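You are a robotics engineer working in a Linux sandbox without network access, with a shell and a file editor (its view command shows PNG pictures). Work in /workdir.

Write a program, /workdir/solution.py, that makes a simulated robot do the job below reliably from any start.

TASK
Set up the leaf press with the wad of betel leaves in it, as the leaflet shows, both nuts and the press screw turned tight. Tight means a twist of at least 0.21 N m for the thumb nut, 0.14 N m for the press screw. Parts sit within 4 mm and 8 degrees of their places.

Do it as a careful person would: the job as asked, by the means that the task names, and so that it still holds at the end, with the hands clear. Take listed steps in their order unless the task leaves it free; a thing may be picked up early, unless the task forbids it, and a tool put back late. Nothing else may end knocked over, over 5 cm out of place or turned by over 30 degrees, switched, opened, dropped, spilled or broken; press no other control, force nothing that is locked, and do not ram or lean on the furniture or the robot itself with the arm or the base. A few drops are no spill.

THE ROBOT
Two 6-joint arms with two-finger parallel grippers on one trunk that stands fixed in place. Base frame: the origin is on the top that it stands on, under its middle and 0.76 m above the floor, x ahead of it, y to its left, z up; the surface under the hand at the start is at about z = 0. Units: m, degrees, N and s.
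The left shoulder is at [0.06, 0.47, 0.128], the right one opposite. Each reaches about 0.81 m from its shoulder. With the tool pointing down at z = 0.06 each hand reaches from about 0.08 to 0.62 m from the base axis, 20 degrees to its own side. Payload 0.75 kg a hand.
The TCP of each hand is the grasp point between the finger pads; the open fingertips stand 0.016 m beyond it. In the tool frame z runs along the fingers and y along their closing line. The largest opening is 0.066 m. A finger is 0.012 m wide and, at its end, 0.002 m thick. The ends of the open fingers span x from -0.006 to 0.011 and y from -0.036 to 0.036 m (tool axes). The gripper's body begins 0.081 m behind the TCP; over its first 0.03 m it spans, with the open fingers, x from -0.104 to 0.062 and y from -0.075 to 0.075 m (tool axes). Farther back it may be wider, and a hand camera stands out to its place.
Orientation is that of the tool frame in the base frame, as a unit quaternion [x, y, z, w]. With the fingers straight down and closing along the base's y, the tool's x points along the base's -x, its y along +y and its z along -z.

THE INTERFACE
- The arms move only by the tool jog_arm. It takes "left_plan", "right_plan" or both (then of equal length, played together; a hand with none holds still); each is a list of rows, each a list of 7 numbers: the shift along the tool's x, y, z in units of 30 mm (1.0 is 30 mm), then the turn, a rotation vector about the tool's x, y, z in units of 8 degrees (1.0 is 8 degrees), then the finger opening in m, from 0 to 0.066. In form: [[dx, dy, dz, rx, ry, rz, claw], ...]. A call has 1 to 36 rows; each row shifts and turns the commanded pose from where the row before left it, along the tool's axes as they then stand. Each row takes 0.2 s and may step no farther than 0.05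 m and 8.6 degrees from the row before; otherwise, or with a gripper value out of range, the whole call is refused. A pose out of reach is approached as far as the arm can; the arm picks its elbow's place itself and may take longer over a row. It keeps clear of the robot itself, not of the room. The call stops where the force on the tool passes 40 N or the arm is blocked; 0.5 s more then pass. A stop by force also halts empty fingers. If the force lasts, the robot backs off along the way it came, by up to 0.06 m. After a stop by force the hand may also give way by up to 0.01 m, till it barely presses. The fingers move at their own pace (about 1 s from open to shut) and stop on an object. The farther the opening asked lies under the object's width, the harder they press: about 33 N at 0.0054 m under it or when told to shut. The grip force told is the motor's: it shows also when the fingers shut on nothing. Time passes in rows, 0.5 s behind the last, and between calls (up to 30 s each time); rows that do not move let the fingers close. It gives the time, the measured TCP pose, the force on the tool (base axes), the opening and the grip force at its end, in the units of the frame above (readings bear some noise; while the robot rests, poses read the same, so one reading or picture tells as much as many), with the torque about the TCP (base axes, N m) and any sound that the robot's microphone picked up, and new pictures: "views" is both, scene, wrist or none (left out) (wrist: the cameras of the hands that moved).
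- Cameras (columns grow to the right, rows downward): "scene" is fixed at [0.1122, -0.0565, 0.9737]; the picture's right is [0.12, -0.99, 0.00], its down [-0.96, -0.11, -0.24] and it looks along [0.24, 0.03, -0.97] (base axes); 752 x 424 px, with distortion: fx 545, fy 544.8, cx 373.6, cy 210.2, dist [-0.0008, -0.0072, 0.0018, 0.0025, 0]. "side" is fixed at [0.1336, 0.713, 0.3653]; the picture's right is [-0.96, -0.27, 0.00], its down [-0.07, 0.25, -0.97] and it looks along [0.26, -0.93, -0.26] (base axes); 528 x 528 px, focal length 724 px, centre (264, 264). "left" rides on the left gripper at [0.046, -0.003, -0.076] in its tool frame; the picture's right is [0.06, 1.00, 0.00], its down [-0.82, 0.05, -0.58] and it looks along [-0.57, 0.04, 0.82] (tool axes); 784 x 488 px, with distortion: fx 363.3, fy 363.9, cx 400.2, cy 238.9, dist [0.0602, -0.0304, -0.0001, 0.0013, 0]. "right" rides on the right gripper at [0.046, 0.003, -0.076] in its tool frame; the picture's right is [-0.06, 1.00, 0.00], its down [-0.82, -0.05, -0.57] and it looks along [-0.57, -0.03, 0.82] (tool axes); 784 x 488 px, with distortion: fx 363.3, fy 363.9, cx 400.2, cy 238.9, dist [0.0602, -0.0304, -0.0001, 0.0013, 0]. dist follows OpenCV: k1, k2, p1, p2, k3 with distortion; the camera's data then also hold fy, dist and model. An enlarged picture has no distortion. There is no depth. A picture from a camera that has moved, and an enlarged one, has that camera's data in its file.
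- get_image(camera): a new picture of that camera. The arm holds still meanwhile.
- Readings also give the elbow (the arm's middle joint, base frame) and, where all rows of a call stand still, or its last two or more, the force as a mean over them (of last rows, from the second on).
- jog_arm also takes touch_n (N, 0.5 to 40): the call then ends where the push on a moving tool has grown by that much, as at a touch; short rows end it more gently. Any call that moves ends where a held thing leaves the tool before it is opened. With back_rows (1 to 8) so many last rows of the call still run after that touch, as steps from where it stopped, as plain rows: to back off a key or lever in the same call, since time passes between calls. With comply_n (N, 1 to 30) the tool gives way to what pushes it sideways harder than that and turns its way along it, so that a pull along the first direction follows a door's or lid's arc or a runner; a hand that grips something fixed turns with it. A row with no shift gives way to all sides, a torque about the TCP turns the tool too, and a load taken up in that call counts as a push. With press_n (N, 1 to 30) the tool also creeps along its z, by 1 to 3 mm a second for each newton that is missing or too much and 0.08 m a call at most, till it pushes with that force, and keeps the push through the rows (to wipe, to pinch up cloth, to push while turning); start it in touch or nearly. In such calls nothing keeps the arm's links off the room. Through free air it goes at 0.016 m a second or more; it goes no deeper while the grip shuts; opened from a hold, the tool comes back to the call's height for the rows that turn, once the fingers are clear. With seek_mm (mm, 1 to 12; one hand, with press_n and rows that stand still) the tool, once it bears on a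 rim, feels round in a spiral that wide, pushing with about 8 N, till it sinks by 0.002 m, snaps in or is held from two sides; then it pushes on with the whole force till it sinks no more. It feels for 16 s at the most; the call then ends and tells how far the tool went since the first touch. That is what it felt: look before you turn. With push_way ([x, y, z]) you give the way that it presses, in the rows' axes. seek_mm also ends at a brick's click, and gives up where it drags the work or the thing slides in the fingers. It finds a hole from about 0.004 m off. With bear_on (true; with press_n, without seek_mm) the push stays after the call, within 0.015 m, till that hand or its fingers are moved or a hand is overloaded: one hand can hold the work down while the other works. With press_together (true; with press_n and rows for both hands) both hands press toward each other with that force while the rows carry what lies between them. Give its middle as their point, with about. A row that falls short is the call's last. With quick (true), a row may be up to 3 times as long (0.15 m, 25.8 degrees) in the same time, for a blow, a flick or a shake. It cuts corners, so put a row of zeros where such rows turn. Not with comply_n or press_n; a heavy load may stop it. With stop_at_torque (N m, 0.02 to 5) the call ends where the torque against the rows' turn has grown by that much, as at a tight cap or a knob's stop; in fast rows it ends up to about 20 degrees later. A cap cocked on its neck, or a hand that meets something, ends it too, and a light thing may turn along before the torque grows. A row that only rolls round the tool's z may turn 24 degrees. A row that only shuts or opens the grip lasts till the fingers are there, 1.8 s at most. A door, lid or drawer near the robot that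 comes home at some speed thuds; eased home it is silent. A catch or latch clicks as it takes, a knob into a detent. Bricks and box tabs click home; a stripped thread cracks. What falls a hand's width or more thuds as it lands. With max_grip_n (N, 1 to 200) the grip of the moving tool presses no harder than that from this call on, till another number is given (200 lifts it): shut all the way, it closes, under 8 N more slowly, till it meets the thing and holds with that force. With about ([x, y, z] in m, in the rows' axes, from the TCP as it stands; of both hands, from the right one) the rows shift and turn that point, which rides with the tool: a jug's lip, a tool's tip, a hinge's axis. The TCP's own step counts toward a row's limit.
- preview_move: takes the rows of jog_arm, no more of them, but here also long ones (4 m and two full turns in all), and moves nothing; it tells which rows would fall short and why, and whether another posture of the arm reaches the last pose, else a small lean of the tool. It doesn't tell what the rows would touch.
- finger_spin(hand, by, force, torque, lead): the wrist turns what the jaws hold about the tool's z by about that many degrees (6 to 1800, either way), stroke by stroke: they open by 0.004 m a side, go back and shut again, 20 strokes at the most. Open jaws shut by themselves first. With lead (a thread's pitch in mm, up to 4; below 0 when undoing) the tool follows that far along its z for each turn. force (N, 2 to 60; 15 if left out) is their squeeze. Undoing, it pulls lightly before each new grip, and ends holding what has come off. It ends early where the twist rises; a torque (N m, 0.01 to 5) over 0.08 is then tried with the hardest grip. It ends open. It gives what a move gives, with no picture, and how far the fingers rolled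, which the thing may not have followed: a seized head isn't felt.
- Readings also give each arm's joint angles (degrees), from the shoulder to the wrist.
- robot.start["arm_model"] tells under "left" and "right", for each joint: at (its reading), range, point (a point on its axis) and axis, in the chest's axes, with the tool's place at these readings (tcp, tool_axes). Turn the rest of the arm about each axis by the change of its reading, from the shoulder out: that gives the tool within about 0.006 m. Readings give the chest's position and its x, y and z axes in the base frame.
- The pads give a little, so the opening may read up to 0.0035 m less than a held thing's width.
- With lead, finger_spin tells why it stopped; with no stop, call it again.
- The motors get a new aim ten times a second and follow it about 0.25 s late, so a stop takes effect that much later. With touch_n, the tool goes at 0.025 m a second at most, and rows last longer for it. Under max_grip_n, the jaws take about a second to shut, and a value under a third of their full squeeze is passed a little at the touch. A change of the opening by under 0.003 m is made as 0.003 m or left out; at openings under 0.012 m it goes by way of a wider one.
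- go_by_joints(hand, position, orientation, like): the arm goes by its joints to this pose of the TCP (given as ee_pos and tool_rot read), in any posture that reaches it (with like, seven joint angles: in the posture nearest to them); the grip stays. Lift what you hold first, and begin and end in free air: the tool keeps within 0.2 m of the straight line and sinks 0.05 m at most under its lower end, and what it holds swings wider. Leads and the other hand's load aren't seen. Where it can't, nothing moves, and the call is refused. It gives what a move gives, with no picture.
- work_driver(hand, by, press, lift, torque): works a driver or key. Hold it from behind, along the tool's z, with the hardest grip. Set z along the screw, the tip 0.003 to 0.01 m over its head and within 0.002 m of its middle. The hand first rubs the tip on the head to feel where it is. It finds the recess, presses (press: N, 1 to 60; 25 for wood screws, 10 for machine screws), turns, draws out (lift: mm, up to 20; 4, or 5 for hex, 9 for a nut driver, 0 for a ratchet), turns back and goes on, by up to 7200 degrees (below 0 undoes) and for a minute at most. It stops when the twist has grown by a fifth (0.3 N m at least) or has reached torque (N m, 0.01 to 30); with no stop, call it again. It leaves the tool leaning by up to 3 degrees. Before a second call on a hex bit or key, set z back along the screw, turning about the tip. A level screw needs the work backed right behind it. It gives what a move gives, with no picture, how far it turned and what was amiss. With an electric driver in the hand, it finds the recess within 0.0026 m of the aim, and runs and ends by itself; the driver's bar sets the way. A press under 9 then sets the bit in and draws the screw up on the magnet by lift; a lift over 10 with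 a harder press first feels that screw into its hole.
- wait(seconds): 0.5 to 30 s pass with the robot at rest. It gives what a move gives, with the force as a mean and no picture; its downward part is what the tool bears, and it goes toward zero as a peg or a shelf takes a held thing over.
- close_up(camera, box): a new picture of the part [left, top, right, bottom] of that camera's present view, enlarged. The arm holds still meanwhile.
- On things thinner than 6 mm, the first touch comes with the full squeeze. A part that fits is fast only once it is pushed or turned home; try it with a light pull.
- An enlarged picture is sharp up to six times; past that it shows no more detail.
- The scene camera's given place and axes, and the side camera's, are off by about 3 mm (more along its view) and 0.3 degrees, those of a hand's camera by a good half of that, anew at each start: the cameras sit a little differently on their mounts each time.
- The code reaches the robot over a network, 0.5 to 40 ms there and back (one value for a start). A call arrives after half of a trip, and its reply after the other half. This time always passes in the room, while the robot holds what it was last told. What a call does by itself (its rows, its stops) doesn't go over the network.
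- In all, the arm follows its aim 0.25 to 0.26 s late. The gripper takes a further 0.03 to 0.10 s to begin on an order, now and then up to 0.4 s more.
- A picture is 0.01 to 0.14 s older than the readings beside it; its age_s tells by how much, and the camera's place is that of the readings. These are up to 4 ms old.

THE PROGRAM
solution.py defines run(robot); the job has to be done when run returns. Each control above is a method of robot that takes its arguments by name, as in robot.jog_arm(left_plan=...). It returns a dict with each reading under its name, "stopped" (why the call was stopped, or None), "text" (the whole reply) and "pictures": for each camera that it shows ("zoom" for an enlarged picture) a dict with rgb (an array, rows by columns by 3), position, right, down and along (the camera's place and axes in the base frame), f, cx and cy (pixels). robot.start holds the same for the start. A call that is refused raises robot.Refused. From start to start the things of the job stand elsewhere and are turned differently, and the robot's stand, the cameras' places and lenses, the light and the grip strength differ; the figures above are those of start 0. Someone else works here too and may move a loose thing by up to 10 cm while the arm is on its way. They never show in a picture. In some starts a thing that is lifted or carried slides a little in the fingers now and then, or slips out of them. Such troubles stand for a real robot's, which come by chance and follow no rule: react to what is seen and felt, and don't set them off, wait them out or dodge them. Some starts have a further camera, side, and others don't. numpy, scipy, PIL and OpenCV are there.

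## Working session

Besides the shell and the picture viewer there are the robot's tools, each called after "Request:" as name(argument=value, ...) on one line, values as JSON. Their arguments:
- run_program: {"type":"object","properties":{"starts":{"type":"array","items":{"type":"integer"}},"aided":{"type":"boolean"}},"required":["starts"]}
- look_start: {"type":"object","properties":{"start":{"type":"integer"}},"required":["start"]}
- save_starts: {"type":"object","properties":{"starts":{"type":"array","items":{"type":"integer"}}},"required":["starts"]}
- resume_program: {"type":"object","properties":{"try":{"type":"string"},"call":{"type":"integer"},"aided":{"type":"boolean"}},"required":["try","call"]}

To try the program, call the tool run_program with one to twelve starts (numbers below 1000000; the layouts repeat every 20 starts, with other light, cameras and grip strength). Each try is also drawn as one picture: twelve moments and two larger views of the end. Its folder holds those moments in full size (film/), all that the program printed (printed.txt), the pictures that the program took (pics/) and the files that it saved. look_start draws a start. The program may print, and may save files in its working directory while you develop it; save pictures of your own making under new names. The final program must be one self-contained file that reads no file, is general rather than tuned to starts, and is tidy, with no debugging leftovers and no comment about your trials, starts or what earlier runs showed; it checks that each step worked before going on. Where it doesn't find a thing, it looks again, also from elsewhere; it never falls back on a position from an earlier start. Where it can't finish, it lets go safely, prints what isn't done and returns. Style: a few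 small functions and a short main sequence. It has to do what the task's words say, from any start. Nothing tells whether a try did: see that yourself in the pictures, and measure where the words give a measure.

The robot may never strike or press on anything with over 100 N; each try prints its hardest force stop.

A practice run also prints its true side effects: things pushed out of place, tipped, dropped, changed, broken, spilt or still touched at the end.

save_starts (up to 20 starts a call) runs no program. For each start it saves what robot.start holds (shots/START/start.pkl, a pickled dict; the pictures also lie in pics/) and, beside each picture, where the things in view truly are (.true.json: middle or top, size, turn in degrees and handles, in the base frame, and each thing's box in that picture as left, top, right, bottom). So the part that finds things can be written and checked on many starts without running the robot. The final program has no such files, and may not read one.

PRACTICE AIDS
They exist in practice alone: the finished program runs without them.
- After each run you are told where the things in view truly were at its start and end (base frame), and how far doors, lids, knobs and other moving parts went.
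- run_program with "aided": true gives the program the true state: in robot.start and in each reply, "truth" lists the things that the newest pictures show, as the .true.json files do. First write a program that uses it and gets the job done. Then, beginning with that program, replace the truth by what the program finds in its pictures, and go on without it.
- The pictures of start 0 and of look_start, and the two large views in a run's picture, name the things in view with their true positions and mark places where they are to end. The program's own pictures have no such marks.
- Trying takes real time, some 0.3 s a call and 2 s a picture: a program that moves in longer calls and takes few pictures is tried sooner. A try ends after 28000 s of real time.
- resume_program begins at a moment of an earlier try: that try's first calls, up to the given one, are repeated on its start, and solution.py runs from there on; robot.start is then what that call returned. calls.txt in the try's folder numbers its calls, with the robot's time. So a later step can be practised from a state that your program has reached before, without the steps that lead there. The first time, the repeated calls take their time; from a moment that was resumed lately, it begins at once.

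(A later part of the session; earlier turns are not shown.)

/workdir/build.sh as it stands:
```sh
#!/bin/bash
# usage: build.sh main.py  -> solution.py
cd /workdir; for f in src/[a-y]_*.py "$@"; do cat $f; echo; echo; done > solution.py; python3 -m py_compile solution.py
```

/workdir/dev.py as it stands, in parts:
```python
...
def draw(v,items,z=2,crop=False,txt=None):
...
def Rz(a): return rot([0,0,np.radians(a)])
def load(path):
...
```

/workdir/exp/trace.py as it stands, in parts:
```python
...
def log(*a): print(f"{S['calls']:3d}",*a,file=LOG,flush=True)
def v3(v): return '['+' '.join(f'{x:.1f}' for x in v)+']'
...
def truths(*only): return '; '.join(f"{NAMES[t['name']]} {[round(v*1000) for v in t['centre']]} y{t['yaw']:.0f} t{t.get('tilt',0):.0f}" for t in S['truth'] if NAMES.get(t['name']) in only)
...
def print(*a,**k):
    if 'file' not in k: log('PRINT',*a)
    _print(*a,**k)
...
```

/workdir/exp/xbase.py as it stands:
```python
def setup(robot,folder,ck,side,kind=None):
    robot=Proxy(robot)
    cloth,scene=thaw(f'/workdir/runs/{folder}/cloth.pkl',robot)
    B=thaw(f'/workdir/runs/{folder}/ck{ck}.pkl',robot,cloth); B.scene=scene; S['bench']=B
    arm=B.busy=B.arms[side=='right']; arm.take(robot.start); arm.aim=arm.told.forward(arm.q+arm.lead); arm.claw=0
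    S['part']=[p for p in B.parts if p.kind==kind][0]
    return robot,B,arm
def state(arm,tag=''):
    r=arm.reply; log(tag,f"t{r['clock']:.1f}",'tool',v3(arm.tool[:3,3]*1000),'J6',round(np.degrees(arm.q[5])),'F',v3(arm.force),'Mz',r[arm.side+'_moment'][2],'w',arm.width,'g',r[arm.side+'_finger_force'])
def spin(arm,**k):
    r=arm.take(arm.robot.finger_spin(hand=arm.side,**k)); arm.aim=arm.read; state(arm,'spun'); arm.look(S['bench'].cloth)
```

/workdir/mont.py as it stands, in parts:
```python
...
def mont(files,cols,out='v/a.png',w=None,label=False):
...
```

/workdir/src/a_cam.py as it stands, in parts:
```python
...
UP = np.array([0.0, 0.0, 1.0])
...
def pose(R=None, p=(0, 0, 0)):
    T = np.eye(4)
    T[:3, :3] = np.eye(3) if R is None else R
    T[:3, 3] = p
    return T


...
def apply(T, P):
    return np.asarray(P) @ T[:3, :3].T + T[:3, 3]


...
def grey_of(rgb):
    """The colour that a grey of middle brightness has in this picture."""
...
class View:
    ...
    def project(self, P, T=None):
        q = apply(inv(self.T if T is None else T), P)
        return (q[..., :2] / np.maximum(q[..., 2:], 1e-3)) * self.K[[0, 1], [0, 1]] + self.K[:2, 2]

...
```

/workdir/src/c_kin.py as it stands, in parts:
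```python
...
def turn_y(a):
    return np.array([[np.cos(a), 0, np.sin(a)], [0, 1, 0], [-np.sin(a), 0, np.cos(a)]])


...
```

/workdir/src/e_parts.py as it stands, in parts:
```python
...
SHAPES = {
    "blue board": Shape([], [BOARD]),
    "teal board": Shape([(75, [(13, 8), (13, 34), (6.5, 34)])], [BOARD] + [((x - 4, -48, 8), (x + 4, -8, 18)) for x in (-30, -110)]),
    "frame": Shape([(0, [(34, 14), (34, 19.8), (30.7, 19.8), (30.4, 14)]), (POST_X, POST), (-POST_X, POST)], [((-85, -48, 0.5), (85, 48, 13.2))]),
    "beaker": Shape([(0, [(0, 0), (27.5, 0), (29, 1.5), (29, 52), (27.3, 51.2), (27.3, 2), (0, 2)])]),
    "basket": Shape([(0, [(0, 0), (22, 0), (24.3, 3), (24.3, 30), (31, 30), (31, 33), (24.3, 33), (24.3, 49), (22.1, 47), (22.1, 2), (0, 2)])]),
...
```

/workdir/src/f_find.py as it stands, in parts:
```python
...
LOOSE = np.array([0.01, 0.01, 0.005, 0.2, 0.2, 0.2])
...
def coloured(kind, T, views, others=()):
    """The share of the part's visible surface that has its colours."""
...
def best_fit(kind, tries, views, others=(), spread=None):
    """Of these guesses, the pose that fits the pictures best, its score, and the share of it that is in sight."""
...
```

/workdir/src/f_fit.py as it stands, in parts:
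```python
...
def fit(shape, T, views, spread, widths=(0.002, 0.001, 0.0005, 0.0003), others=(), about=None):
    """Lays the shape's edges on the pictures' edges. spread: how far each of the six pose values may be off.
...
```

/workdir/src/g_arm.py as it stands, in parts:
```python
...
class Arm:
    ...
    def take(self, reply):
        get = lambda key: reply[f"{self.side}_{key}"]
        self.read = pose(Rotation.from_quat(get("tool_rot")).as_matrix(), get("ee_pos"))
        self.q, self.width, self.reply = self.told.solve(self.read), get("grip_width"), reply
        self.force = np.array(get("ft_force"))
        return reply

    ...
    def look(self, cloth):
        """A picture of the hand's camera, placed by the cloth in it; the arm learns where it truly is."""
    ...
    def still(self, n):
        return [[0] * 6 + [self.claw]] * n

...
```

```bash
cd /workdir && SKIP='travel\|look ' W=200 ./lg 018_start21 0 340 | head -150
```

```text
  9    fit search frame 0.53 sight 0.92 [240.8 61.0 -0.0] t0 y84
  9    fit search frame 0.16 sight 0.88 [243.1 80.4 -0.0] t0 y84
  9  survey begin frame [248, 55, 72] y-96 t0; beaker [170, 271, 34] y-171 t0; basket [265, 208, 33] y-23 t0; wad [355, 250, 17] y-90 t0; piston [440, 214, 30] y-7 t0; crossbar [248, -137, 15] y95 t0;
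  9    fit search crossbar 0.70 sight 0.94 [239.4 -130.9 5.9] t9 y95
  9    fit search crossbar 0.37 sight 0.95 [234.5 -68.2 11.1] t14 y93
  9    fit search basket 0.66 sight 1.00 [257.4 213.8 6.0] t1 y0
  9    fit search basket 0.30 sight 1.00 [157.2 282.8 7.5] t17 y3
  9    fit search basket 0.18 sight 1.00 [416.3 205.4 4.6] t26 y-3
  9    fit search beaker 0.55 sight 1.00 [152.7 280.9 8.1] t14 y1
  9    fit search beaker 0.24 sight 1.00 [435.5 336.2 9.2] t13 y-1
  9    fit search beaker 0.18 sight 1.00 [431.0 211.0 2.3] t4 y-0
  9    fit search beaker 0.23 sight 1.00 [397.9 336.3 3.0] t8 y0
  9    fit search piston 0.64 sight 1.00 [432.7 219.3 2.9] t1 y-0
  9    fit search wad 0.41 sight 1.00 [-0.6 0.1 -0.3][0.0 0.0 -0.0]
  9    fit search screw 0.21 sight 1.00 [313.7 -110.0 28.9] t85 y99
  9    fit search nut 0.79 sight 1.00 [337.5 -168.1 4.8] t12 y-2
  9    fit search nut 0.58 sight 1.00 [393.4 -70.0 9.6] t40 y-0
  9    fit search nut 0.32 sight 1.00 [462.3 -48.5 9.6] t46 y-1
  9    fit search nut 0.29 sight 1.00 [184.0 -59.5 5.3] t16 y1
  9    fit search nut 0.58 sight 1.00 [393.4 -70.0 9.6] t40 y-0
  9    fit search nut 0.32 sight 1.00 [462.3 -48.5 9.6] t46 y-1
  9    fit search nut 0.29 sight 1.00 [184.0 -59.5 5.3] t16 y1
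  9    fit search nut 0.16 sight 1.00 [126.2 202.6 11.3] t26 y5
  9  begin blue board [297.7 255.3 -0.0] t0 y180
  9  begin teal board [296.7 -126.0 -0.0] t0 y-1
  9  begin frame [240.8 61.0 -0.0] t0 y84
  9  begin crossbar [239.4 -130.9 5.9] t9 y95
  9  begin basket [257.4 213.8 6.0] t1 y0
  9  begin beaker [152.7 280.9 8.1] t14 y1
  9  begin piston [432.7 219.3 2.9] t1 y-0
  9  begin wad [348.4 255.1 5.7] t0 y-0
  9  begin screw [313.7 -110.0 28.9] t85 y99
  9  begin nut [337.5 -168.1 4.8] t12 y-2
  9  begin nut [393.4 -70.0 9.6] t40 y-0
  9 === MOUNT beaker cpu 20s
 15    fit inspect beaker 0.37 sight 1.00 [11.5 -3.6 -0.9][-3.9 -14.3 -0.7]
 15    fit inspect beaker 0.37 sight 1.00 [164.3 277.2 7.3] t2 y0
 15    fit inspect beaker 0.13 sight 1.00 [165.6 272.4 31.5] t85 y177
 15    fit inspect beaker 0.37 sight 1.00 [164.3 277.2 7.3] t2 y0
 15    fit inspect beaker 0.15 sight 1.00 [118.6 291.2 31.3] t89 y-16
 15    fit confirm blue board 0.45 sight 0.41 [1.1 -0.1 -0.1][0.0 -0.0 0.1]
 15    fit confirm basket 0.46 sight 0.44 [0.4 -1.2 1.8][-1.5 -0.4 0.0]
 15  inspect beaker [164.3 277.2 7.3] t2 y0 lost: []
 15  route beaker left lean 0 h38 SEAT 0.3s
 17    fit pick beaker 0.52 sight 1.00 [-1.4 -0.8 0.1][-1.3 2.5 0.0]
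 23   ease left -1.6 [-0.2 -0.9 1.6][0.2 0.0 -0.1] 12.3/1.3/4N 7.0/0.3/4N 1.7/0.0/3N 1.4/0.1/3N -1.6/0.9/2N
 24   fingers pick 0 -> 57.3 16.1 [-0.2 0.7 -0.7][0.4 0.1 0.3]
 26    fit check_hand beaker 0.38 sight 0.87 [0.1 -0.2 -0.8][-0.9 -0.3 -0.0]
 26  route beaker left lean 1 h36 SEAT 0.0s
 28    fit check_hand beaker 0.37 sight 0.87 [0.3 -0.3 -0.1][0.6 0.2 0.0]
 31   ease left 0.5 [0.4 -0.3 -0.5][0.1 -0.0 -0.3] 1.4/0.4/-1N 0.5/0.5/-2N
 32    fit check_hand beaker 0.38 sight 0.87 [0.0 0.1 0.1][-0.3 0.1 -0.0]
 43   ease left -2.6 [-0.0 -0.1 2.6][-0.1 -0.0 -0.1] 3.5/0.3/-0N 3.4/1.0/-0N 3.4/0.8/-1N 2.3/1.7/-0N 0.8/1.6/1N -1.2/1.7/0N -1.3/1.7/1N -2.3/1.0/1N -2.5/0.8/0N -2.5/0.8/0N -2.6/0.1/-1N
 47   ease left 2.2 [-0.9 0.8 -2.2][0.2 0.0 -0.4] 6.7/2.8/2N 2.4/0.6/4N 2.3/0.9/6N 2.2/1.2/8N
 49   fingers let_go 67 -> 65.9 0.1 [-0.1 0.1 0.3][-0.0 -0.0 -0.1]
 51    fit sits beaker 0.45 sight 1.00 [-0.2 -0.1 -1.0][-0.7 0.6 0.0]
 51  sits beaker True
 51 === MOUNT basket cpu 29s
 55    fit inspect basket 0.44 sight 1.00 [0.0 0.4 -0.1][0.5 -0.5 0.0]
 55    fit inspect basket 0.45 sight 1.00 [257.9 213.0 7.7] t0 y0
 55    fit inspect basket 0.20 sight 1.00 [257.8 204.8 51.7] t172 y-80
 55    fit inspect basket 0.45 sight 1.00 [257.9 213.0 7.7] t0 y0
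 55    fit inspect basket 0.16 sight 1.00 [273.6 177.5 23.4] t70 y120
 55    fit confirm frame 0.38 sight 0.73 [-0.6 -2.2 -0.0][-0.0 -0.0 0.2]
 55    fit confirm wad 0.36 sight 1.00 [0.7 -0.1 1.0][0.0 0.0 0.0]
 55  inspect basket [257.9 213.0 7.7] t0 y0 lost: []
 55  route basket left lean 0 h37 SEAT 0.3s
 57    fit pick basket 0.54 sight 1.00 [-0.0 0.0 -0.1][-0.0 -0.0 -0.0]
 62   ease left -0.3 [-0.7 -0.2 0.3][-0.4 0.2 0.0] 14.5/0.5/3N 8.4/1.3/3N 2.3/1.3/3N -0.3/0.8/3N
 63   fingers pick 0 -> 48.0 13.0 [0.0 0.2 -0.7][-0.1 -0.2 0.0]
 65    fit check_hand basket 0.48 sight 0.84 [0.2 0.4 -0.6][0.1 0.6 -0.0]
 65  route basket left lean 0 h36 SEAT 0.0s
 67    fit check_hand basket 0.49 sight 0.84 [0.3 -0.0 -0.1][-0.0 0.3 0.0]
 67    fit confirm frame 0.47 sight 0.35 [0.6 2.1 -0.1][0.0 0.0 -0.2]
 67    fit confirm beaker 0.31 sight 0.59 [1.5 -0.0 0.0][0.0 -0.0 -0.0]
 72   ease left -0.5 [-0.3 -0.2 0.5][0.3 -0.1 -0.0] 1.3/2.1/-1N 1.0/1.0/-1N 1.2/0.7/0N -0.5/0.4/1N
 73    fit check_hand basket 0.48 sight 0.84 [-0.2 -0.1 0.0][0.2 -0.2 -0.0]
 87   ease left 0.5 [-0.3 -0.5 -0.5][-0.1 0.2 0.1] 2.4/1.2/0N 2.1/1.4/2N 0.9/1.7/2N -0.7/1.6/1N -0.6/2.5/-1N -0.7/2.3/-0N -0.1/1.7/-4N 0.9/1.2/-3N 0.6/2.0/-0N 0.5/0.7/-1N 0.5/0.7/-2N 0.5/0.7/-1N 0.5/0
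 88   ease left 34.9 [-1.4 2.1 -34.9][0.3 0.3 0.0] 34.9/2.5/3N
 89    ! jog_arm {'press_n': 6, 'seek_mm': 4, 'push_way': [0.005281108657304292, -0.009383295935156596, 0.9999420301441194]} {'stopped': 'stopped in row 4 (left hand): it sank and bears again, or is h
 89   seek moved [-1.1 0.4 -35.0][-0.7 0.1 0.0]
 89   ease left -0.1 [-0.2 2.4 0.1][1.0 0.2 -0.0] 
 91   fingers let_go 58 -> 57.7 0.0 [0.4 0.2 0.2][-0.0 -0.0 -0.0]
 93    fit sits basket 0.50 sight 1.00 [-1.8 0.7 -0.8][-0.6 0.2 -0.0]
 93  sits basket True
 93 === MOUNT wad cpu 40s
 97    fit inspect wad 0.33 sight 1.00 [-0.6 -0.0 -0.3][-0.0 -0.0 0.0]
 97    fit inspect wad 0.33 sight 1.00 [-0.5 -0.0 0.3][-0.0 -0.0 0.0]
 97    fit inspect wad 0.28 sight 1.00 [350.8 246.6 16.2] t90 y-74
 97    fit inspect wad 0.33 sight 1.00 [0.5 -0.0 0.3][-0.0 -0.0 0.0]
 97    fit inspect wad 0.28 sight 1.00 [346.1 263.8 16.2] t90 y103
 97    fit confirm blue board 0.45 sight 0.50 [-1.1 -0.8 -0.3][0.0 0.0 -0.4]
 97    fit confirm piston 0.41 sight 0.66 [-0.4 -0.2 5.4][-0.7 0.6 -0.0]
 97  inspect wad [348.5 255.0 6.4] t0 y0 lost: []
 97  route wad left lean 0 h12 SEAT 0.2s
 99    fit pick wad 0.45 sight 1.00 [-0.7 -0.5 -1.2][-0.0 -0.0 0.0]
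105   ease left -2.9 [1.0 0.5 2.9][-0.2 -0.1 0.1] 13.3/1.4/2N 7.7/0.3/4N 0.8/2.2/2N -2.8/3.1/2N -2.9/1.1/0N
106   fingers pick 0 -> 31.6 4.3 [2.2 0.4 0.0][-0.3 -0.3 0.4]
108    fit check_hand wad 0.42 sight 0.76 [-3.3 -0.4 -1.3][-0.0 -11.5 -0.2]
108  route wad left lean 12 h7 stand [310.0 233.5 7.4] t0 y0 2.2s
110    fit check_hand wad 0.47 sight 0.73 [0.4 -0.2 -0.9][-0.0 0.0 -0.1]
113   ease left 0.2 [0.2 1.1 -0.2][-0.3 -0.0 0.3] 1.6/0.8/3N 0.2/1.1/2N
114    fit check_hand wad 0.46 sight 0.74 [0.9 0.1 1.5][-0.0 11.5 0.0]
116   ease left -1.9 [0.2 0.9 1.9][-0.3 1.7 0.1] -2.6/3.0/-0N -1.9/1.0/0N
119   ease left 2.1 [-1.3 2.1 -2.1][0.6 0.4 0.5] 2.6/1.3/-0N 2.5/1.4/2N 2.1/2.5/4N
121   fingers let_go 38 -> 37.4 0.0 [0.5 -0.7 0.3][-0.2 -0.1 0.0]
126    fit inspect wad 0.36 sight 1.00 [0.5 -2.4 -0.8][0.0 0.0 -0.0]
126    fit inspect wad 0.36 sight 1.00 [-0.5 0.2 0.6][0.0 0.0 -0.0]
126    fit inspect wad 0.29 sight 1.00 [310.0 240.2 16.5] t90 y96
126    fit inspect wad 0.36 sight 1.00 [-0.5 0.2 0.6][0.0 0.0 -0.0]
126    fit inspect wad 0.29 sight 1.00 [310.0 240.2 16.4] t90 y95
126    fit confirm piston 0.34 sight 0.43 [0.7 -0.8 -1.5][0.4 -0.1 -0.0]
126  inspect wad [310.5 231.2 6.6] t0 y-0 lost: []
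126  route wad left lean 0 h12 SEAT 0.2s
128    fit pick wad 0.36 sight 1.00 [0.1 -0.3 -0.5][0.0 -0.0 0.0]
133   ease left 0.7 [0.0 0.2 -0.7][-0.1 0.2 -0.1] 14.1/1.9/3N 8.5/0.9/2N 2.7/1.0/3N 0.7/0.2/3N
134   fingers pick 0 -> 32.0 4.4 [-1.1 0.7 -2.0][0.4 0.4 -0.1]
136    fit check_hand wad 0.36 sight 0.95 [-5.7 0.3 5.9][-0.0 -0.0 -0.0]
136  route wad left lean 0 h19 SEAT 0.0s
138    fit check_hand wad 0.33 sight 0.93 [2.0 0.2 -0.6][-0.0 0.0 -0.0]
138    fit confirm basket 0.53 sight 0.72 [-1.6 1.1 -0.0][0.0 -0.0 -0.0]
141   ease left -0.2 [-0.5 -0.4 0.2][0.1 0.0 -0.2] 1.9/1.5/4N -0.2/0.7/2N
142    fit check_hand wad 0.32 sight 0.93 [1.5 -0.0 -0.6][-0.0 11.5 0.3]
144   ease left -6.6 [-0.3 0.2 6.6][-2.2 0.4 -0.7] -7.2/1.0/1N -6.6/0.4/1N
147   ease left -0.0 [-0.4 0.6 0.0][-0.0 0.2 -0.3] 2.4/0.2/1N 2.6/0.5/2N -0.0/0.7/0N
149   fingers let_go 38 -> 37.8 0.1 [-0.0 0.1 -0.0][-0.0 -0.0 0.0]
151    fit sits wad 0.46 sight 0.60 [0.6 -0.9 0.3][0.0 -0.0 -0.0]
151  sits wad True
151 === MOUNT piston cpu 55s
155    fit inspect piston 0.46 sight 1.00 [-0.4 0.4 0.9][-0.3 -0.2 0.0]
155    fit inspect piston 0.46 sight 1.00 [432.7 218.7 7.6] t0 y-0
155    fit inspect piston 0.15 sight 1.00 [428.0 223.9 24.5] t119 y140
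155    fit inspect piston 0.46 sight 1.00 [432.7 218.7 7.6] t0 y0
155    fit inspect piston 0.14 sight 1.00 [425.6 224.4 25.4] t113 y139
155  inspect piston [432.7 218.7 7.6] t0 y-0 lost: []
155  route piston left lean 0 h31 SEAT 0.3s
157    fit pick piston 0.40 sight 1.00 [0.0 -0.4 -1.2][-0.6 -0.1 -0.0]
164   ease left -2.6 [-0.7 -0.6 2.6][-0.0 0.1 0.1] 14.7/0.4/2N 8.8/0.5/3N 3.1/0.8/2N -1.0/1.6/2N -2.4/1.9/1N -2.6/0.9/2N
165   fingers pick 0 -> 15.2 7.6 [0.0 0.0 -0.2][0.0 0.0 0.2]
167    fit check_hand piston 0.39 sight 0.63 [-0.1 0.6 0.2][0.5 0.5 -0.0]
167  route piston left lean 1 h29 stand [385.0 158.5 0.0] t0 y0 2.9s
169    fit check_hand piston 0.47 sight 0.62 [-0.1 0.1 0.3][-0.7 -0.5 0.0]
172   ease left 0.3 [-0.9 0.4 -0.3][-0.1 -0.1 -0.4] 4.2/2.5/0N 0.3/1.0/-1N
173    fit check_hand piston 0.41 sight 0.62 [-0.0 -0.0 -0.1][0.3 0.3 -0.0]
175   ease left 0.0 [-0.9 1.0 -0.0][-0.0 0.2 -0.5] 3.8/3.6/1N 0.0/1.3/2N
180   ease left 1.9 [0.0 1.4 -1.9][0.3 0.1 0.3] 2.7/2.0/3N 2.3/2.1/4N 2.4/1.7/2N 2.3/1.6/6N 1.9/1.4/9N
182   fingers let_go 25 -> 25.4 0.0 [-0.1 0.2 0.2][0.0 0.2 0.1]
187    fit inspect piston 0.39 sight 1.00 [-1.2 0.6 -0.2][-0.1 0.1 -0.0]
187    fit inspect piston 0.39 sight 1.00 [383.8 159.1 -0.2] t0 y-0
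187    fit inspect piston 0.12 sight 1.00 [349.1 146.7 25.1] t104 y142
```

```bash
cd /workdir && for r in 018_start25 018_start21 018_start24 019_start21 021_start21; do echo $r $(stat -c '%y' runs/$r/solution.py | cut -c12-19) $(ls -tr --time-style=full-iso -l runs/$r/pics | awk 'NR==2{print $7}' | cut -c1-8) $(stat -c '%y' runs/$r/log.txt | cut -c12-19) $(stat -c '%y' runs/$r/film.png | cut -c12-19) $(tail -1 runs/$r/calls.txt); done; ./lg 018_start21 | grep -E "MOUNT|END"; ./lg 018_start25 | grep -E "MOUNT|END"; nproc; free -g | head -2; df -h /workdir | tail -1
```

```text
018_start25 21:13:53 00:00:00 21:31:16 00:00:00 478 628.8 s jog_arm
018_start21 21:13:57 00:00:00 21:37:06 00:00:00 529 953.7 s jog_arm
018_start24 21:13:53 00:00:00 21:55:00 00:00:00 773 1802.1 s jog_arm
019_start21 21:58:38 00:00:00 22:08:54 00:00:00 375 620.2 s jog_arm
021_start21 22:21:58 00:00:00 22:25:14 00:00:00 375 515.1 s get_image
  9 === MOUNT beaker cpu 20s
 51 === MOUNT basket cpu 29s
 93 === MOUNT wad cpu 40s
151 === MOUNT piston cpu 55s
237 === MOUNT crossbar cpu 71s
275 === MOUNT nut cpu 86s
529 END cpu 260s
  9 === MOUNT beaker cpu 19s
 42 === MOUNT basket cpu 29s
 92 === MOUNT wad cpu 60s
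122 === MOUNT piston cpu 67s
478 END cpu 161s
2
               total        used        free      shared  buff/cache   available
Mem:               3           0           3           0           0           3
/dev/vda        252G  3.3G   78G   5% /
```

```bash
cd /workdir && cat > exp/x1.py <<'E'
def push(arm,a,n=2):
    rows=[[0,0,0,0,0,a/8,arm.claw]]+arm.still(n)
    r=arm.take(arm.robot.jog_arm(right_plan=[[float(v) for v in x] for x in rows]))
    log(f"push {a} J6 {np.degrees(arm.q[5]):.2f} Mz",r['right_moment'],'F',v3(arm.force),'w',arm.width)
    return r['right_moment'][2]
def run(robot):
    S['spun']=1
    robot,B,arm=setup(robot,'019_start21',275,'right','nut')
    state(arm,'start'); arm.look(B.cloth); log(truths('frame','crossbar'))
    log(robot.start['text'])
    for i in range(14):
        m=push(arm,.5 if i<8 else 1)
        if i%2: arm.look(B.cloth); log(truths('frame','crossbar'))
    for i in range(4):
        m=push(arm,3); arm.look(B.cloth); log(truths('frame','crossbar'))
    for i in range(12):
        m=push(arm,-1)
        if i%3==2: arm.look(B.cloth); log(truths('frame','crossbar'))
E
./build.sh exp/trace.py exp/xbase.py exp/x1.py
```

```text
(no output)
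```

Request:
resume_program(try="021_start21", call=374, aided=true)

```text
start 21: the program ran to its end; ended at 554 s after 46 calls; force stops 0; side effects: press nut0 is still touched; picture: runs/022_start21/film.png
truly, at the start (base frame, m): leaf press frame middle [0.248, 0.055, 0.072], turned -96.0 degrees; juice beaker middle [0.17, 0.271, 0.034], turned -171.0 degrees; strainer basket middle [0.265, 0.208, 0.033], turned -23.0 degrees; betel leaf wad middle [0.355, 0.25, 0.017], turned -90.0 degrees; piston middle [0.44, 0.214, 0.03], turned -7.0 degrees; crossbar middle [0.248, -0.137, 0.015], turned 95.0 degrees; thumb nut middle [0.346, -0.171, 0.015], turned 7.0 degrees; thumb nut middle [0.401, -0.073, 0.01], turned -13.0 degrees; press screw middle [0.318, -0.087, 0.02], turned -78.0 degrees; strainer board middle [0.305, 0.25, 0.004], turned -90.0 degrees; crossbar board middle [0.305, -0.132, 0.017], turned -91.0 degrees; fresh betel leaf middle [0.347, 0.416, 0.005], its own corners [[0.309, 0.455, 0.005], [0.295, 0.406, 0.006], [0.352, 0.39, 0.005], [0.366, 0.437, 0.004]], 100% lying open; steel cup of fennel seeds middle [0.33, -0.25, 0.02], turned -90.0 degrees; fresh betel leaf middle [0.271, 0.455, 0.005], its own corners [[0.247, 0.398, 0.004], [0.305, 0.404, 0.005], [0.275, 0.52, 0.004], [0.271, 0.52, 0.004]], 100% lying open; steel thali middle [0.32, 0.46, 0.012], turned -90.0 degrees; steel cup of rock sugar middle [0.42, -0.255, 0.02], turned -90.0 degrees
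truly, at the end (base frame, m): leaf press frame middle [0.253, 0.051, 0.072], turned -101.0 degrees; juice beaker middle [0.253, 0.051, 0.042], turned -128.0 degrees; strainer basket middle [0.253, 0.052, 0.063], turned -28.0 degrees; piston middle [0.254, 0.051, 0.082], turned -32.0 degrees; crossbar middle [0.253, 0.051, 0.124], turned -102.0 degrees; thumb nut middle [0.241, -0.01, 0.134], turned 12.0 degrees; thumb nut middle [0.401, -0.073, 0.01], turned -13.0 degrees; press screw middle [0.316, -0.088, 0.02], turned -119.0 degrees; crossbar board middle [0.304, -0.132, 0.017], turned -91.0 degrees; fresh betel leaf middle [0.271, 0.455, 0.005], its own corners [[0.247, 0.398, 0.004], [0.305, 0.404, 0.005], [0.275, 0.52, 0.004], [0.271, 0.52, 0.004]], 100% lying open; steel thali middle [0.32, 0.46, 0.012], turned -90.0 degrees; fresh betel leaf middle [0.349, 0.494, 0.005], its own corners [[0.291, 0.511, 0.004], [0.306, 0.452, 0.006], [0.362, 0.462, 0.005], [0.345, 0.529, 0.004]], 100% lying open; fresh betel leaf middle [0.347, 0.416, 0.005], its own corners [[0.309, 0.455, 0.005], [0.295, 0.406, 0.006], [0.352, 0.39, 0.005], [0.366, 0.437, 0.004]], 100% lying open; steel cup of fennel seeds middle [0.33, -0.25, 0.02], turned -90.0 degrees; strainer board middle [0.305, 0.25, 0.004], turned -90.0 degrees; steel cup of rock sugar middle [0.42, -0.255, 0.02], turned -90.0 degrees
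```

```bash
cd /workdir && W=260 ./lg 022_start21 | sed 's/; nut \[401.*//' | grep -v "^ *[0-9]* *$" | sed 's/  look r run learnt//'
```

```text
  0 start t515.1 tool [233.9 -4.5 146.8] J6 -59 F [0.8 4.9 2.7] Mz -0.16 w 0.025 g 33.1
  1  [0.0 0.2 -0.1][0.1 -0.1 0.0] | nut [241, -10, 134] y18 t0
  1 frame [253, 51, 72] y-101 t0; crossbar [253, 51, 124] y-102 t0
  1 clock: 515.1
left_ee_pos: [0.2522, 0.4731, 0.2672]
left_tool_rot: [-0.045, 0.999, 0.031, -0.001]
left_ft_force: [-0.5, -0.4, 0.0]
left_moment: [-0.02, -0.03, 0.0]
left_grip_width: 0.025
left_finger_force: 0.0
left_joint angles: [2.7, -30.7, 0.0, 111.1, -3.5, 100.1, 7.1]
left_elbow: [-0.0421, 0.475, 0.4159]
right_ee_pos: [0.2487, -0.0237, 0.1467]
right_tool_rot: [0.891, -0.453, 0.008, 0.041]
right_ft_force: [0.8, 4.9, 2.7]
right_moment: [-0.14, -0.1, -0.16]
right_grip_width: 0.025
right_finger_force: 33.1
right_joint angles: [67.3, 30.0, 0.0, 62.4, -0.7, 92.4, -58.8]
right_elbow: [0.138, -0.284, 0.3581]
right joints allow a turn about the tool's z of: [230.0, -110.0]
chest position: [-0.0001, -0.0001, 0.1279]
chest axes: [[1.0, 0.0, 0.0], [0.0, 1.0, 0.0], [0.0, 0.0, 1.0]]
stopped in row 3 (right hand): the torque grew by the amount asked; the commanded pose is now the measured one
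  2 push 0.5 J6 -58.96 Mz [-0.13, 0.28, 0.13] F [1.8 3.9 2.5] w 0.025
  3 push 0.5 J6 -58.96 Mz [0.04, 0.27, 0.25] F [1.3 -1.2 0.0] w 0.025
  4  [-0.1 -0.0 -0.0][0.0 0.0 -0.0] | nut [241, -10, 134] y18 t0
  4 frame [253, 51, 72] y-101 t0; crossbar [253, 51, 124] y-102 t0
  5 push 0.5 J6 -58.71 Mz [-0.06, 0.33, 0.39] F [1.6 2.9 1.3] w 0.025
  6 push 0.5 J6 -58.10 Mz [0.04, 0.18, 0.48] F [0.7 -1.6 -0.3] w 0.025
  7  [-0.0 -0.0 0.0][0.0 0.0 0.0] | nut [241, -10, 134] y17 t0
  7 frame [253, 51, 72] y-101 t0; crossbar [253, 51, 124] y-102 t0
  8 push 0.5 J6 -57.66 Mz [0.07, -0.3, 0.51] F [0.2 -0.8 -0.5] w 0.025
  9 push 0.5 J6 -57.51 Mz [0.08, -0.31, 0.39] F [0.1 -0.3 0.2] w 0.025
 10  [-0.0 -0.0 -0.0][0.0 0.0 -0.0] | nut [241, -10, 134] y17 t0
 10 frame [253, 51, 72] y-101 t0; crossbar [253, 51, 124] y-102 t0
 11 push 0.5 J6 -57.09 Mz [-0.03, -0.14, 0.45] F [1.4 2.5 2.7] w 0.025
 12 push 0.5 J6 -56.35 Mz [-0.22, 0.16, 0.58] F [2.8 2.7 3.8] w 0.0254
 13  [-0.0 0.0 -0.0][0.0 -0.0 0.0] | nut [241, -10, 134] y16 t0
 13 frame [253, 51, 72] y-101 t0; crossbar [253, 51, 124] y-102 t0
 14 push 1 J6 -55.10 Mz [-0.07, 0.3, 0.54] F [2.9 3.0 2.1] w 0.0254
 15 push 1 J6 -54.50 Mz [0.08, -0.24, 0.6] F [0.5 -0.4 -0.3] w 0.0254
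 16  [-0.0 0.0 0.0][0.0 -0.0 0.0] | nut [241, -10, 134] y15 t0
 16 frame [253, 51, 72] y-101 t0; crossbar [253, 51, 124] y-102 t0
 17 push 1 J6 -53.63 Mz [-0.2, 0.19, 0.55] F [2.5 3.1 2.4] w 0.0254
 18 push 1 J6 -52.10 Mz [0.04, -0.27, 0.32] F [-0.3 -2.7 -0.7] w 0.0254
 19  [-0.0 -0.1 -0.1][-0.0 0.1 -0.0] | nut [241, -10, 134] y14 t0
 19 frame [253, 51, 72] y-101 t0; crossbar [253, 51, 124] y-102 t0
 20 push 1 J6 -51.35 Mz [-0.18, -0.06, 0.58] F [2.6 3.1 3.6] w 0.0254
 21 push 1 J6 -50.68 Mz [-0.05, -0.17, 0.55] F [1.9 1.8 2.9] w 0.0254
 22  [0.1 -0.1 -0.1][-0.0 -0.0 -0.0] | nut [241, -10, 134] y13 t0
 22 frame [253, 51, 72] y-101 t0; crossbar [253, 51, 124] y-102 t0
 23 push 3 J6 -47.54 Mz [0.07, 0.02, 0.48] F [0.0 -3.4 0.1] w 0.0257
 24  [-0.1 0.1 0.2][0.0 -0.0 -0.0] | nut [241, -10, 134] y13 t0
 24 frame [253, 51, 72] y-101 t0; crossbar [253, 51, 124] y-102 t0
 25 push 3 J6 -44.39 Mz [-0.06, -0.16, 0.56] F [0.8 -1.4 2.4] w 0.0261
 26  [0.0 0.1 0.2][0.0 0.0 -0.0] | nut [241, -10, 134] y12 t0
 26 frame [253, 51, 72] y-101 t0; crossbar [253, 51, 124] y-102 t0
 27 push 3 J6 -41.47 Mz [0.12, -0.23, 0.49] F [-1.2 -4.4 0.7] w 0.0261
 28  [-0.1 -0.0 -0.0][-0.1 0.0 0.0] | nut [241, -10, 134] y12 t0
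 28 frame [253, 51, 72] y-101 t0; crossbar [253, 51, 124] y-102 t0
 29 push 3 J6 -38.39 Mz [0.11, -0.25, 0.46] F [-1.0 -5.5 0.4] w 0.0261
 30  [-0.1 -0.0 -0.1][-0.0 0.0 -0.0] | nut [241, -10, 134] y12 t0
 30 frame [253, 51, 72] y-101 t0; crossbar [253, 51, 124] y-102 t0
 31 push -1 J6 -38.23 Mz [0.07, -0.35, 0.12] F [-3.0 -7.2 -0.6] w 0.0261
 32 push -1 J6 -39.00 Mz [0.07, -0.28, -0.1] F [-2.1 -7.1 0.3] w 0.0261
 33 push -1 J6 -39.90 Mz [0.1, -0.09, -0.12] F [-3.2 -8.1 0.2] w 0.0261
 34  [-0.1 -0.0 -0.0][-0.0 -0.0 0.0] | nut [241, -10, 134] y11 t0
 34 frame [253, 51, 72] y-101 t0; crossbar [253, 51, 124] y-102 t0
 35 push -1 J6 -41.10 Mz [0.08, -0.25, -0.14] F [-2.4 -5.8 -0.3] w 0.0257
 36 push -1 J6 -41.64 Mz [-0.2, 0.12, -0.18] F [-0.4 0.2 4.5] w 0.0257
 37 push -1 J6 -42.80 Mz [-0.05, -0.25, -0.06] F [0.0 -3.0 1.9] w 0.0257
 38  [0.2 -0.1 0.1][0.0 -0.0 -0.0] | nut [241, -10, 134] y12 t0
 38 frame [253, 51, 72] y-101 t0; crossbar [253, 51, 124] y-102 t0
 39 push -1 J6 -43.76 Mz [-0.22, -0.07, -0.15] F [2.0 3.8 5.7] w 0.0257
 40 push -1 J6 -44.85 Mz [0.04, -0.29, -0.16] F [-1.9 -6.1 -0.1] w 0.0254
 41 push -1 J6 -45.55 Mz [-0.17, 0.1, -0.16] F [-0.4 -1.5 4.3] w 0.0254
 42  [0.1 0.1 0.2][0.1 0.0 0.0] | nut [241, -10, 134] y12 t0
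 42 frame [253, 51, 72] y-101 t0; crossbar [253, 51, 124] y-102 t0
 43 push -1 J6 -46.91 Mz [0.05, -0.28, -0.15] F [-3.8 -9.0 -0.5] w 0.0254
 44 push -1 J6 -47.72 Mz [-0.24, 0.07, -0.14] F [1.6 -0.2 4.1] w 0.0254
 45 push -1 J6 -48.61 Mz [-0.14, 0.15, -0.15] F [-0.5 -1.8 4.0] w 0.0254
 46  [-0.1 -0.0 -0.2][-0.0 0.0 -0.0] | nut [241, -10, 134] y12 t0
 46 frame [253, 51, 72] y-101 t0; crossbar [253, 51, 124] y-102 t0
```

```bash
cd /workdir && cat dev.py mont.py; cat t_scr.py | head -40; cat t_plan.py; ls runs/018_start21/pics | head -20; ls runs/006_start21; grep -n "screw" runs/018_start21/log.txt | cut -c1-150 | sed -n 1,30p
```

```text
import sys,pickle,json,glob,time,os
for f in sorted(glob.glob('/workdir/src/[a-y]_*.py')): exec(compile(open(f).read(),f,'exec'))
from mont import mont
np.set_printoptions(suppress=True,precision=2,linewidth=200,floatmode='fixed',sign=' ')
def draw(v,items,z=2,crop=False,txt=None):
    im=cv2.resize(v.rgb[:,:,::-1],None,fx=z,fy=z,interpolation=cv2.INTER_CUBIC)
    for sh,T in items:
        P,_=sh.edges(apply(inv(T),v.T[:3,3]),max(.0012,5/z*np.linalg.norm(T[:3,3]-v.T[:3,3])/v.K[0,0]))
        uv=(v.project(apply(T,P))+.5)*z-.5
        for p in np.round(uv).astype(int):
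            if 0<=p[0]<im.shape[1]-1 and 0<=p[1]<im.shape[0]-1: im[p[1]:p[1]+2,p[0]:p[0]+2]=(255,0,255)
    if crop:
        c=(uv.min(0)+uv.max(0))/2; h=int((uv.max(0)-uv.min(0)).max()*.58)+4
        im=cv2.getRectSubPix(im,(2*h,2*h),(float(int(c[0])+.5),float(int(c[1])+.5)))
        im=cv2.resize(im,(crop,crop),interpolation=cv2.INTER_AREA)
    if txt: cv2.putText(im,txt,(3,14),0,.45,(0,255,255),1)
    return im
def Rz(a): return rot([0,0,np.radians(a)])
def load(path):
    def un(o):
        if isinstance(o,(tuple,list)) and len(o)==2 and isinstance(o[0],str) and o[0]=='view':
            v=View.__new__(View); v.__dict__.update(o[1]); v.white=getattr(v,'white',None) if hasattr(v,'white') else grey_of(v.rgb); return v
        if isinstance(o,(list,tuple)): return [un(x) for x in o]
        if isinstance(o,dict): return {k:un(v) for k,v in o.items()}
        return o
    return un(pickle.load(open(path,'rb')))
import cv2,numpy as np,sys
def mont(files,cols,out='v/a.png',w=None,label=False):
    ims=[cv2.imread(f) if isinstance(f,str) else f for f in files]
    if w: ims=[cv2.resize(i,(w,int(i.shape[0]*w/i.shape[1])),interpolation=cv2.INTER_AREA) for i in ims]
    H=max(i.shape[0] for i in ims);W=max(i.shape[1] for i in ims)
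    rows=(len(ims)+cols-1)//cols
    M=np.zeros((rows*H,cols*W,3),np.uint8)
    for k,i in enumerate(ims):
        i=i.copy()
        if label and isinstance(files[k],str): cv2.putText(i,files[k].split('/')[-1][:-4],(4,14),0,.5,(0,255,255),1)
        M[k//cols*H:k//cols*H+i.shape[0],k%cols*W:k%cols*W+i.shape[1]]=i
    cv2.imwrite(out,M)
if __name__=='__main__':
    mont(sys.argv[3:],int(sys.argv[1]),w=int(sys.argv[2]) or None,label=True)
from dev import *
def mk(p):
    a,b,c,d,e,f,g,h,i,j,k=p
    return Shape([(0,[(0,0),(a,0),(b,c),(b,d),(e,d),(e,f),(g,f),(g,h),(i,h),(j,h+k),(j,62-k),(i,62),(0,62)])])
p=[3.8,5.8,3.5,24,11,28,6,46,17.5,20.3,2.7]
Shape.surfaces_=Shape.surfaces
data=[]
SHAPES['screw']=mk(p)
for s in (21,23,24,25,27,28):
    d=load(f'runs/006_start{s}/data.pkl')
    for t,side,v,z,*_ in d['hand']:
        if t['name']=='press screw' and z is not None:
            c=np.array(t['centre']); sc=[w for w in d['scene'][1:] if w.shows(c,30)][:1]
            for w in (v,z,*sc): w.white=grey_of(v.rgb)
            tries=[]
            for dx in (-.006,0,.006):
              for dy in (-.006,0,.006):
                for a in (0,180):
                    R=Rz(t['yaw']+a)@turn_y(np.pi/2); tries.append(pose(R,c+(dx,dy,0)-R[:,2]*.031))
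            T,sc_=best_fit('screw',tries,[v]+sc); print(s,round(sc_,2),apply(T,UP*.031)*1000,t['centre'],np.degrees(np.arccos(T[2,2])))
            data.append([T,[z]+sc])
def score(p):
    sh=mk(p); return np.mean([fit(sh,T,vs,LOOSE,(.0006,.0003,.0003))[1] for T,vs in data])
best=score(p); print(best)
for step in (.6,.3,.15):
    for i in range(len(p)):
        for sg in (1,-1):
            while True:
                q=list(p); q[i]+=sg*step; s=score(q)
                if s>best+1e-4: p,best=q,s
                else: break
    print(step,np.round(p,2),best)
    for d in data: d[0]=fit(mk(p),d[0],d[1],LOOSE,(.001,.0006,.0003,.0003))[0]
ims=[draw(vs[0],[(mk(p),T)],1,crop=500) for T,vs in data]
cv2.imwrite('v/a.png',np.vstack([np.hstack(ims[i:i+3]) for i in (0,3)]))
from t_why import *
for name,views,truth in scenes():
    B,parts=setup(name,views); print(name)
    for p in parts:
        if p.T is None: print('  ',p.kind,'not found'); p.T=p.seat.T; continue
        p.T=lifted(p.T,.002)
    for p in parts:
        t0=time.time(); out=[]
        try:
            for i in range(4):
                arm,g,pl=route(B.arms,B.room(p),p,[B.sleeve]*(p.kind=='screw'))
                room=B.room(p)
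                out.append(f"{arm.side[0]} l{np.degrees(np.arccos(-g.T[2,2])):.0f} c{g.cost:.1f} {best_spin(arm,g,room,p)[0]:.1f}+{best_spin(arm,g,room,p,pl)[0]:.1f} "+('SEAT' if pl is p.seat else 'sleeve' if pl.host else str((pl.T[:2,3]*1000).round().astype(int))+f't{np.degrees(np.arccos(pl.T[2,2])):.0f}'))
                p.T=pl.T
                if pl is p.seat: break
        except Trouble as e: out.append(str(e))
        p.T=p.seat.T; p.seated=True
        if len(out)>1 or 'no way' in out[0] or p.kind=='crossbar': print('  ',p.kind,' | '.join(out),round(time.time()-t0,1))
000_left.json
000_left.png
000_right.json
000_right.png
000_scene.json
000_scene.png
000_side.json
000_side.png
004_scene.json
004_scene.png
005_zoom.json
005_zoom.png
006_zoom.json
006_zoom.png
007_zoom.json
007_zoom.png
008_zoom.json
008_zoom.png
009_zoom.json
009_zoom.png
calls.txt
data.pkl
film
film.png
pics
printed.txt
solution.py
5:  9  survey begin frame [248, 55, 72] y-96 t0; beaker [170, 271, 34] y-171 t0; basket [265, 208, 33] y-23 t0; wad [355, 250, 17] y-90 t0; piston [44
17:  9    fit search screw 0.21 sight 1.00 [313.7 -110.0 28.9] t85 y99
34:  9  begin screw [313.7 -110.0 28.9] t85 y99
439:244    fit confirm screw 0.11 sight 0.41 [2.3 -0.4 -3.7][2.5 0.1 3.3]
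504:279    fit confirm screw 0.12 sight 0.61 [1.3 -2.0 -8.5][4.0 0.6 0.5]
506:279  inspect nut [338.1 -164.7 8.2] t1 y-1 lost: ['screw']
556:307  inspect nut [100.4 -158.6 0.4] t1 y0 lost: ['screw']
615:341  inspect nut [234.6 -0.5 134.5] t1 y84 lost: ['screw']
681:383    fit search screw 0.15 sight 0.89 [244.5 -62.0 28.7] t97 y178
682:383    fit search screw 0.20 sight 0.92 [345.3 -46.1 26.1] t85 y-158
706:392    fit confirm screw 0.08 sight 0.93 [-3.0 4.8 -0.5][-1.3 6.4 9.3]
708:392  inspect nut [225.3 -59.0 21.8] t72 y97 lost: ['screw']
731:401  inspect nut [180.7 -56.4 13.0] t97 y94 lost: ['screw']
757:412  inspect nut None lost: ['screw', 'nut']
761:420  survey find frame [248, 55, 72] y-96 t0; beaker [248, 56, 42] y-124 t0; basket [248, 57, 63] y-24 t0; wad [248, 56, 51] y-118 t0; piston [249
780:424  inspect nut [147.7 23.9 0.3] t12 y-1 lost: ['screw']
863:480    fit search screw 0.19 sight 0.93 [350.6 -47.4 20.0] t95 y23
886:499  survey find frame [248, 55, 72] y-96 t0; beaker [248, 56, 42] y-124 t0; basket [248, 56, 63] y-24 t0; wad [248, 56, 51] y-118 t0; piston [249
906:503    fit confirm screw 0.16 sight 1.00 [-1.5 3.3 2.3][0.9 -2.9 1.2]
930:512    fit confirm screw 0.15 sight 0.96 [0.9 -2.2 2.1][0.1 0.2 -2.3]
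950:519    fit confirm screw 0.14 sight 0.84 [-0.3 0.2 5.0][1.7 -4.2 -1.0]
951:519  inspect nut [226.9 -68.1 1.0] t49 y-3 lost: ['screw']
969:526  inspect nut [225.7 -64.7 -2.7] t46 y-4 lost: ['screw']
975:529 PRINT Stopped: the nut can't be brought to its seat. Not done: nut, nut, screw
```

```bash
cd /workdir && cat > t_s1.py <<'E'
from dev import *
ims=[]
for s in (21,23,24,25,27,28):
    d=load(f'runs/006_start{s}/data.pkl')
    for t,side,v,z,*_ in d['hand']:
        if t['name']=='press screw':
            c=np.array(t['centre']); v.white=grey_of(v.rgb); v.greens=None
            tries=[]
            for dx in (-.006,0,.006):
              for dy in (-.006,0,.006):
                for a in (0,180):
                    R=Rz(t['yaw']+a)@turn_y(np.pi/2); tries.append(pose(R,c+(dx,dy,0)-R[:,2]*.031))
            T,sc,sight=best_fit('screw',tries,[v])
            f=fit(SHAPES['screw'],T,[v],LOOSE,(.0004,))[1]
            print(s,round(sc,2),round(f,2),round(coloured('screw',T,[v]),2),apply(T,UP*.031)*1000,t['centre'])
            a=draw(v,[(SHAPES['screw'],T)],4,crop=330,txt=f'{s} {sc:.2f}')
            P=v.project(apply(T,SHAPES['screw'].points)); cc=(P.min(0)+P.max(0))/2; h=int((P.max(0)-P.min(0)).max()*.58)+1
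            b=cv2.resize(cv2.getRectSubPix(v.rgb[:,:,::-1].copy(),(2*h,2*h),tuple(map(float,cc))),(330,330),interpolation=cv2.INTER_CUBIC)
            ims+=[b,a]
mont(ims[:12],4)
E
./py t_s1.py
```

```text
Traceback (most recent call last):
  File "/workdir/t_s1.py", line 13, in <module>
    T,sc,sight=best_fit('screw',tries,[v])
               ~~~~~~~~^^^^^^^^^^^^^^^^^^^
  File "/workdir/src/f_find.py", line 183, in best_fit
    tries = sorted(tries, key=lambda T: -refit(kind, T, views[:1], spread, (0.003,), others)[1])[:10]
            ~~~~~~^^^^^^^^^^^^^^^^^^^^^^^^^^^^^^^^^^^^^^^^^^^^^^^^^^^^^^^^^^^^^^^^^^^^^^^^^^^^^^
  File "/workdir/src/f_find.py", line 183, in <lambda>
    tries = sorted(tries, key=lambda T: -refit(kind, T, views[:1], spread, (0.003,), others)[1])[:10]
                                         ~~~~~^^^^^^^^^^^^^^^^^^^^^^^^^^^^^^^^^^^^^^^^^^^^^^
  File "/workdir/src/f_find.py", line 174, in refit
    T, found, sight = fit(SHAPES[kind], T, views, spread, widths, others)
                      ~~~^^^^^^^^^^^^^^^^^^^^^^^^^^^^^^^^^^^^^^^^^^^^^^^^
  File "/workdir/src/f_fit.py", line 49, in fit
    marks = [m for m in (edge_marks(view, shape, T, width, others) for view in views) if m]
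                        ^^^^^^^^^^^^^^^^^^^^^^^^^^^^^^^^^^^^^^^^^^^^^^^^^^^^^^^^^^^^^
  File "/workdir/src/f_fit.py", line 49, in <genexpr>
    marks = [m for m in (edge_marks(view, shape, T, width, others) for view in views) if m]
                         ~~~~~~~~~~^^^^^^^^^^^^^^^^^^^^^^^^^^^^^^^
  File "/workdir/src/f_fit.py", line 33, in edge_marks
    gx, gy = (sum(sample(g, spots + k * along[:, None]) for k in (-1.2, 0, 1.2)) / 3 for g in slopes(view))
                                                                                              ~~~~~~^^^^^^
  File "/workdir/src/f_fit.py", line 7, in slopes
    if view.slopes is None:
       ^^^^^^^^^^^
AttributeError: 'View' object has no attribute 'slopes'
```

View /workdir/v/a.png

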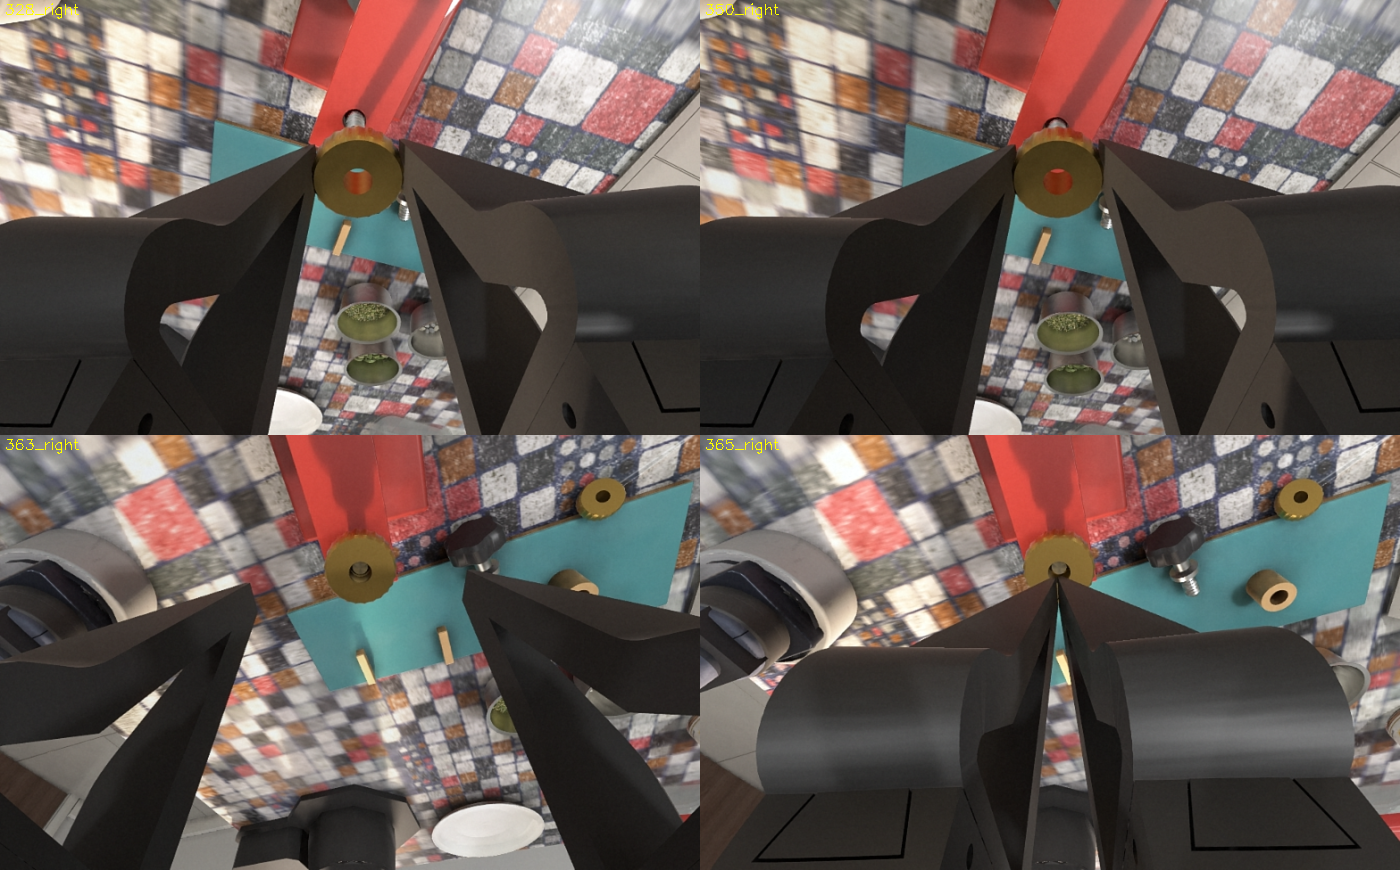

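```bash
cd /workdir && sed -i "s/v.__dict__.update(o\[1\]);/v.slopes=v.greens=None; v.__dict__.update(o[1]);/" dev.py && ./py t_s1.py
```

```text
21 0.2 0.48 0.11 [310.65 -81.26  19.16] [0.318, -0.087, 0.02]
23 0.22 0.34 0.46 [ 352.22 -143.77   30.89] [0.351, -0.145, 0.029]
24 0.14 0.28 0.23 [ 384.75 -279.75   26.20] [0.389, -0.273, 0.029]
25 0.34 0.47 0.58 [ 434.65 -168.21   27.56] [0.427, -0.166, 0.029]
27 0.26 0.5 0.28 [ 448.19 -218.75   29.82] [0.443, -0.218, 0.029]
28 0.24 0.44 0.3 [ 308.67 -144.51   25.88] [0.31, -0.143, 0.029]
```

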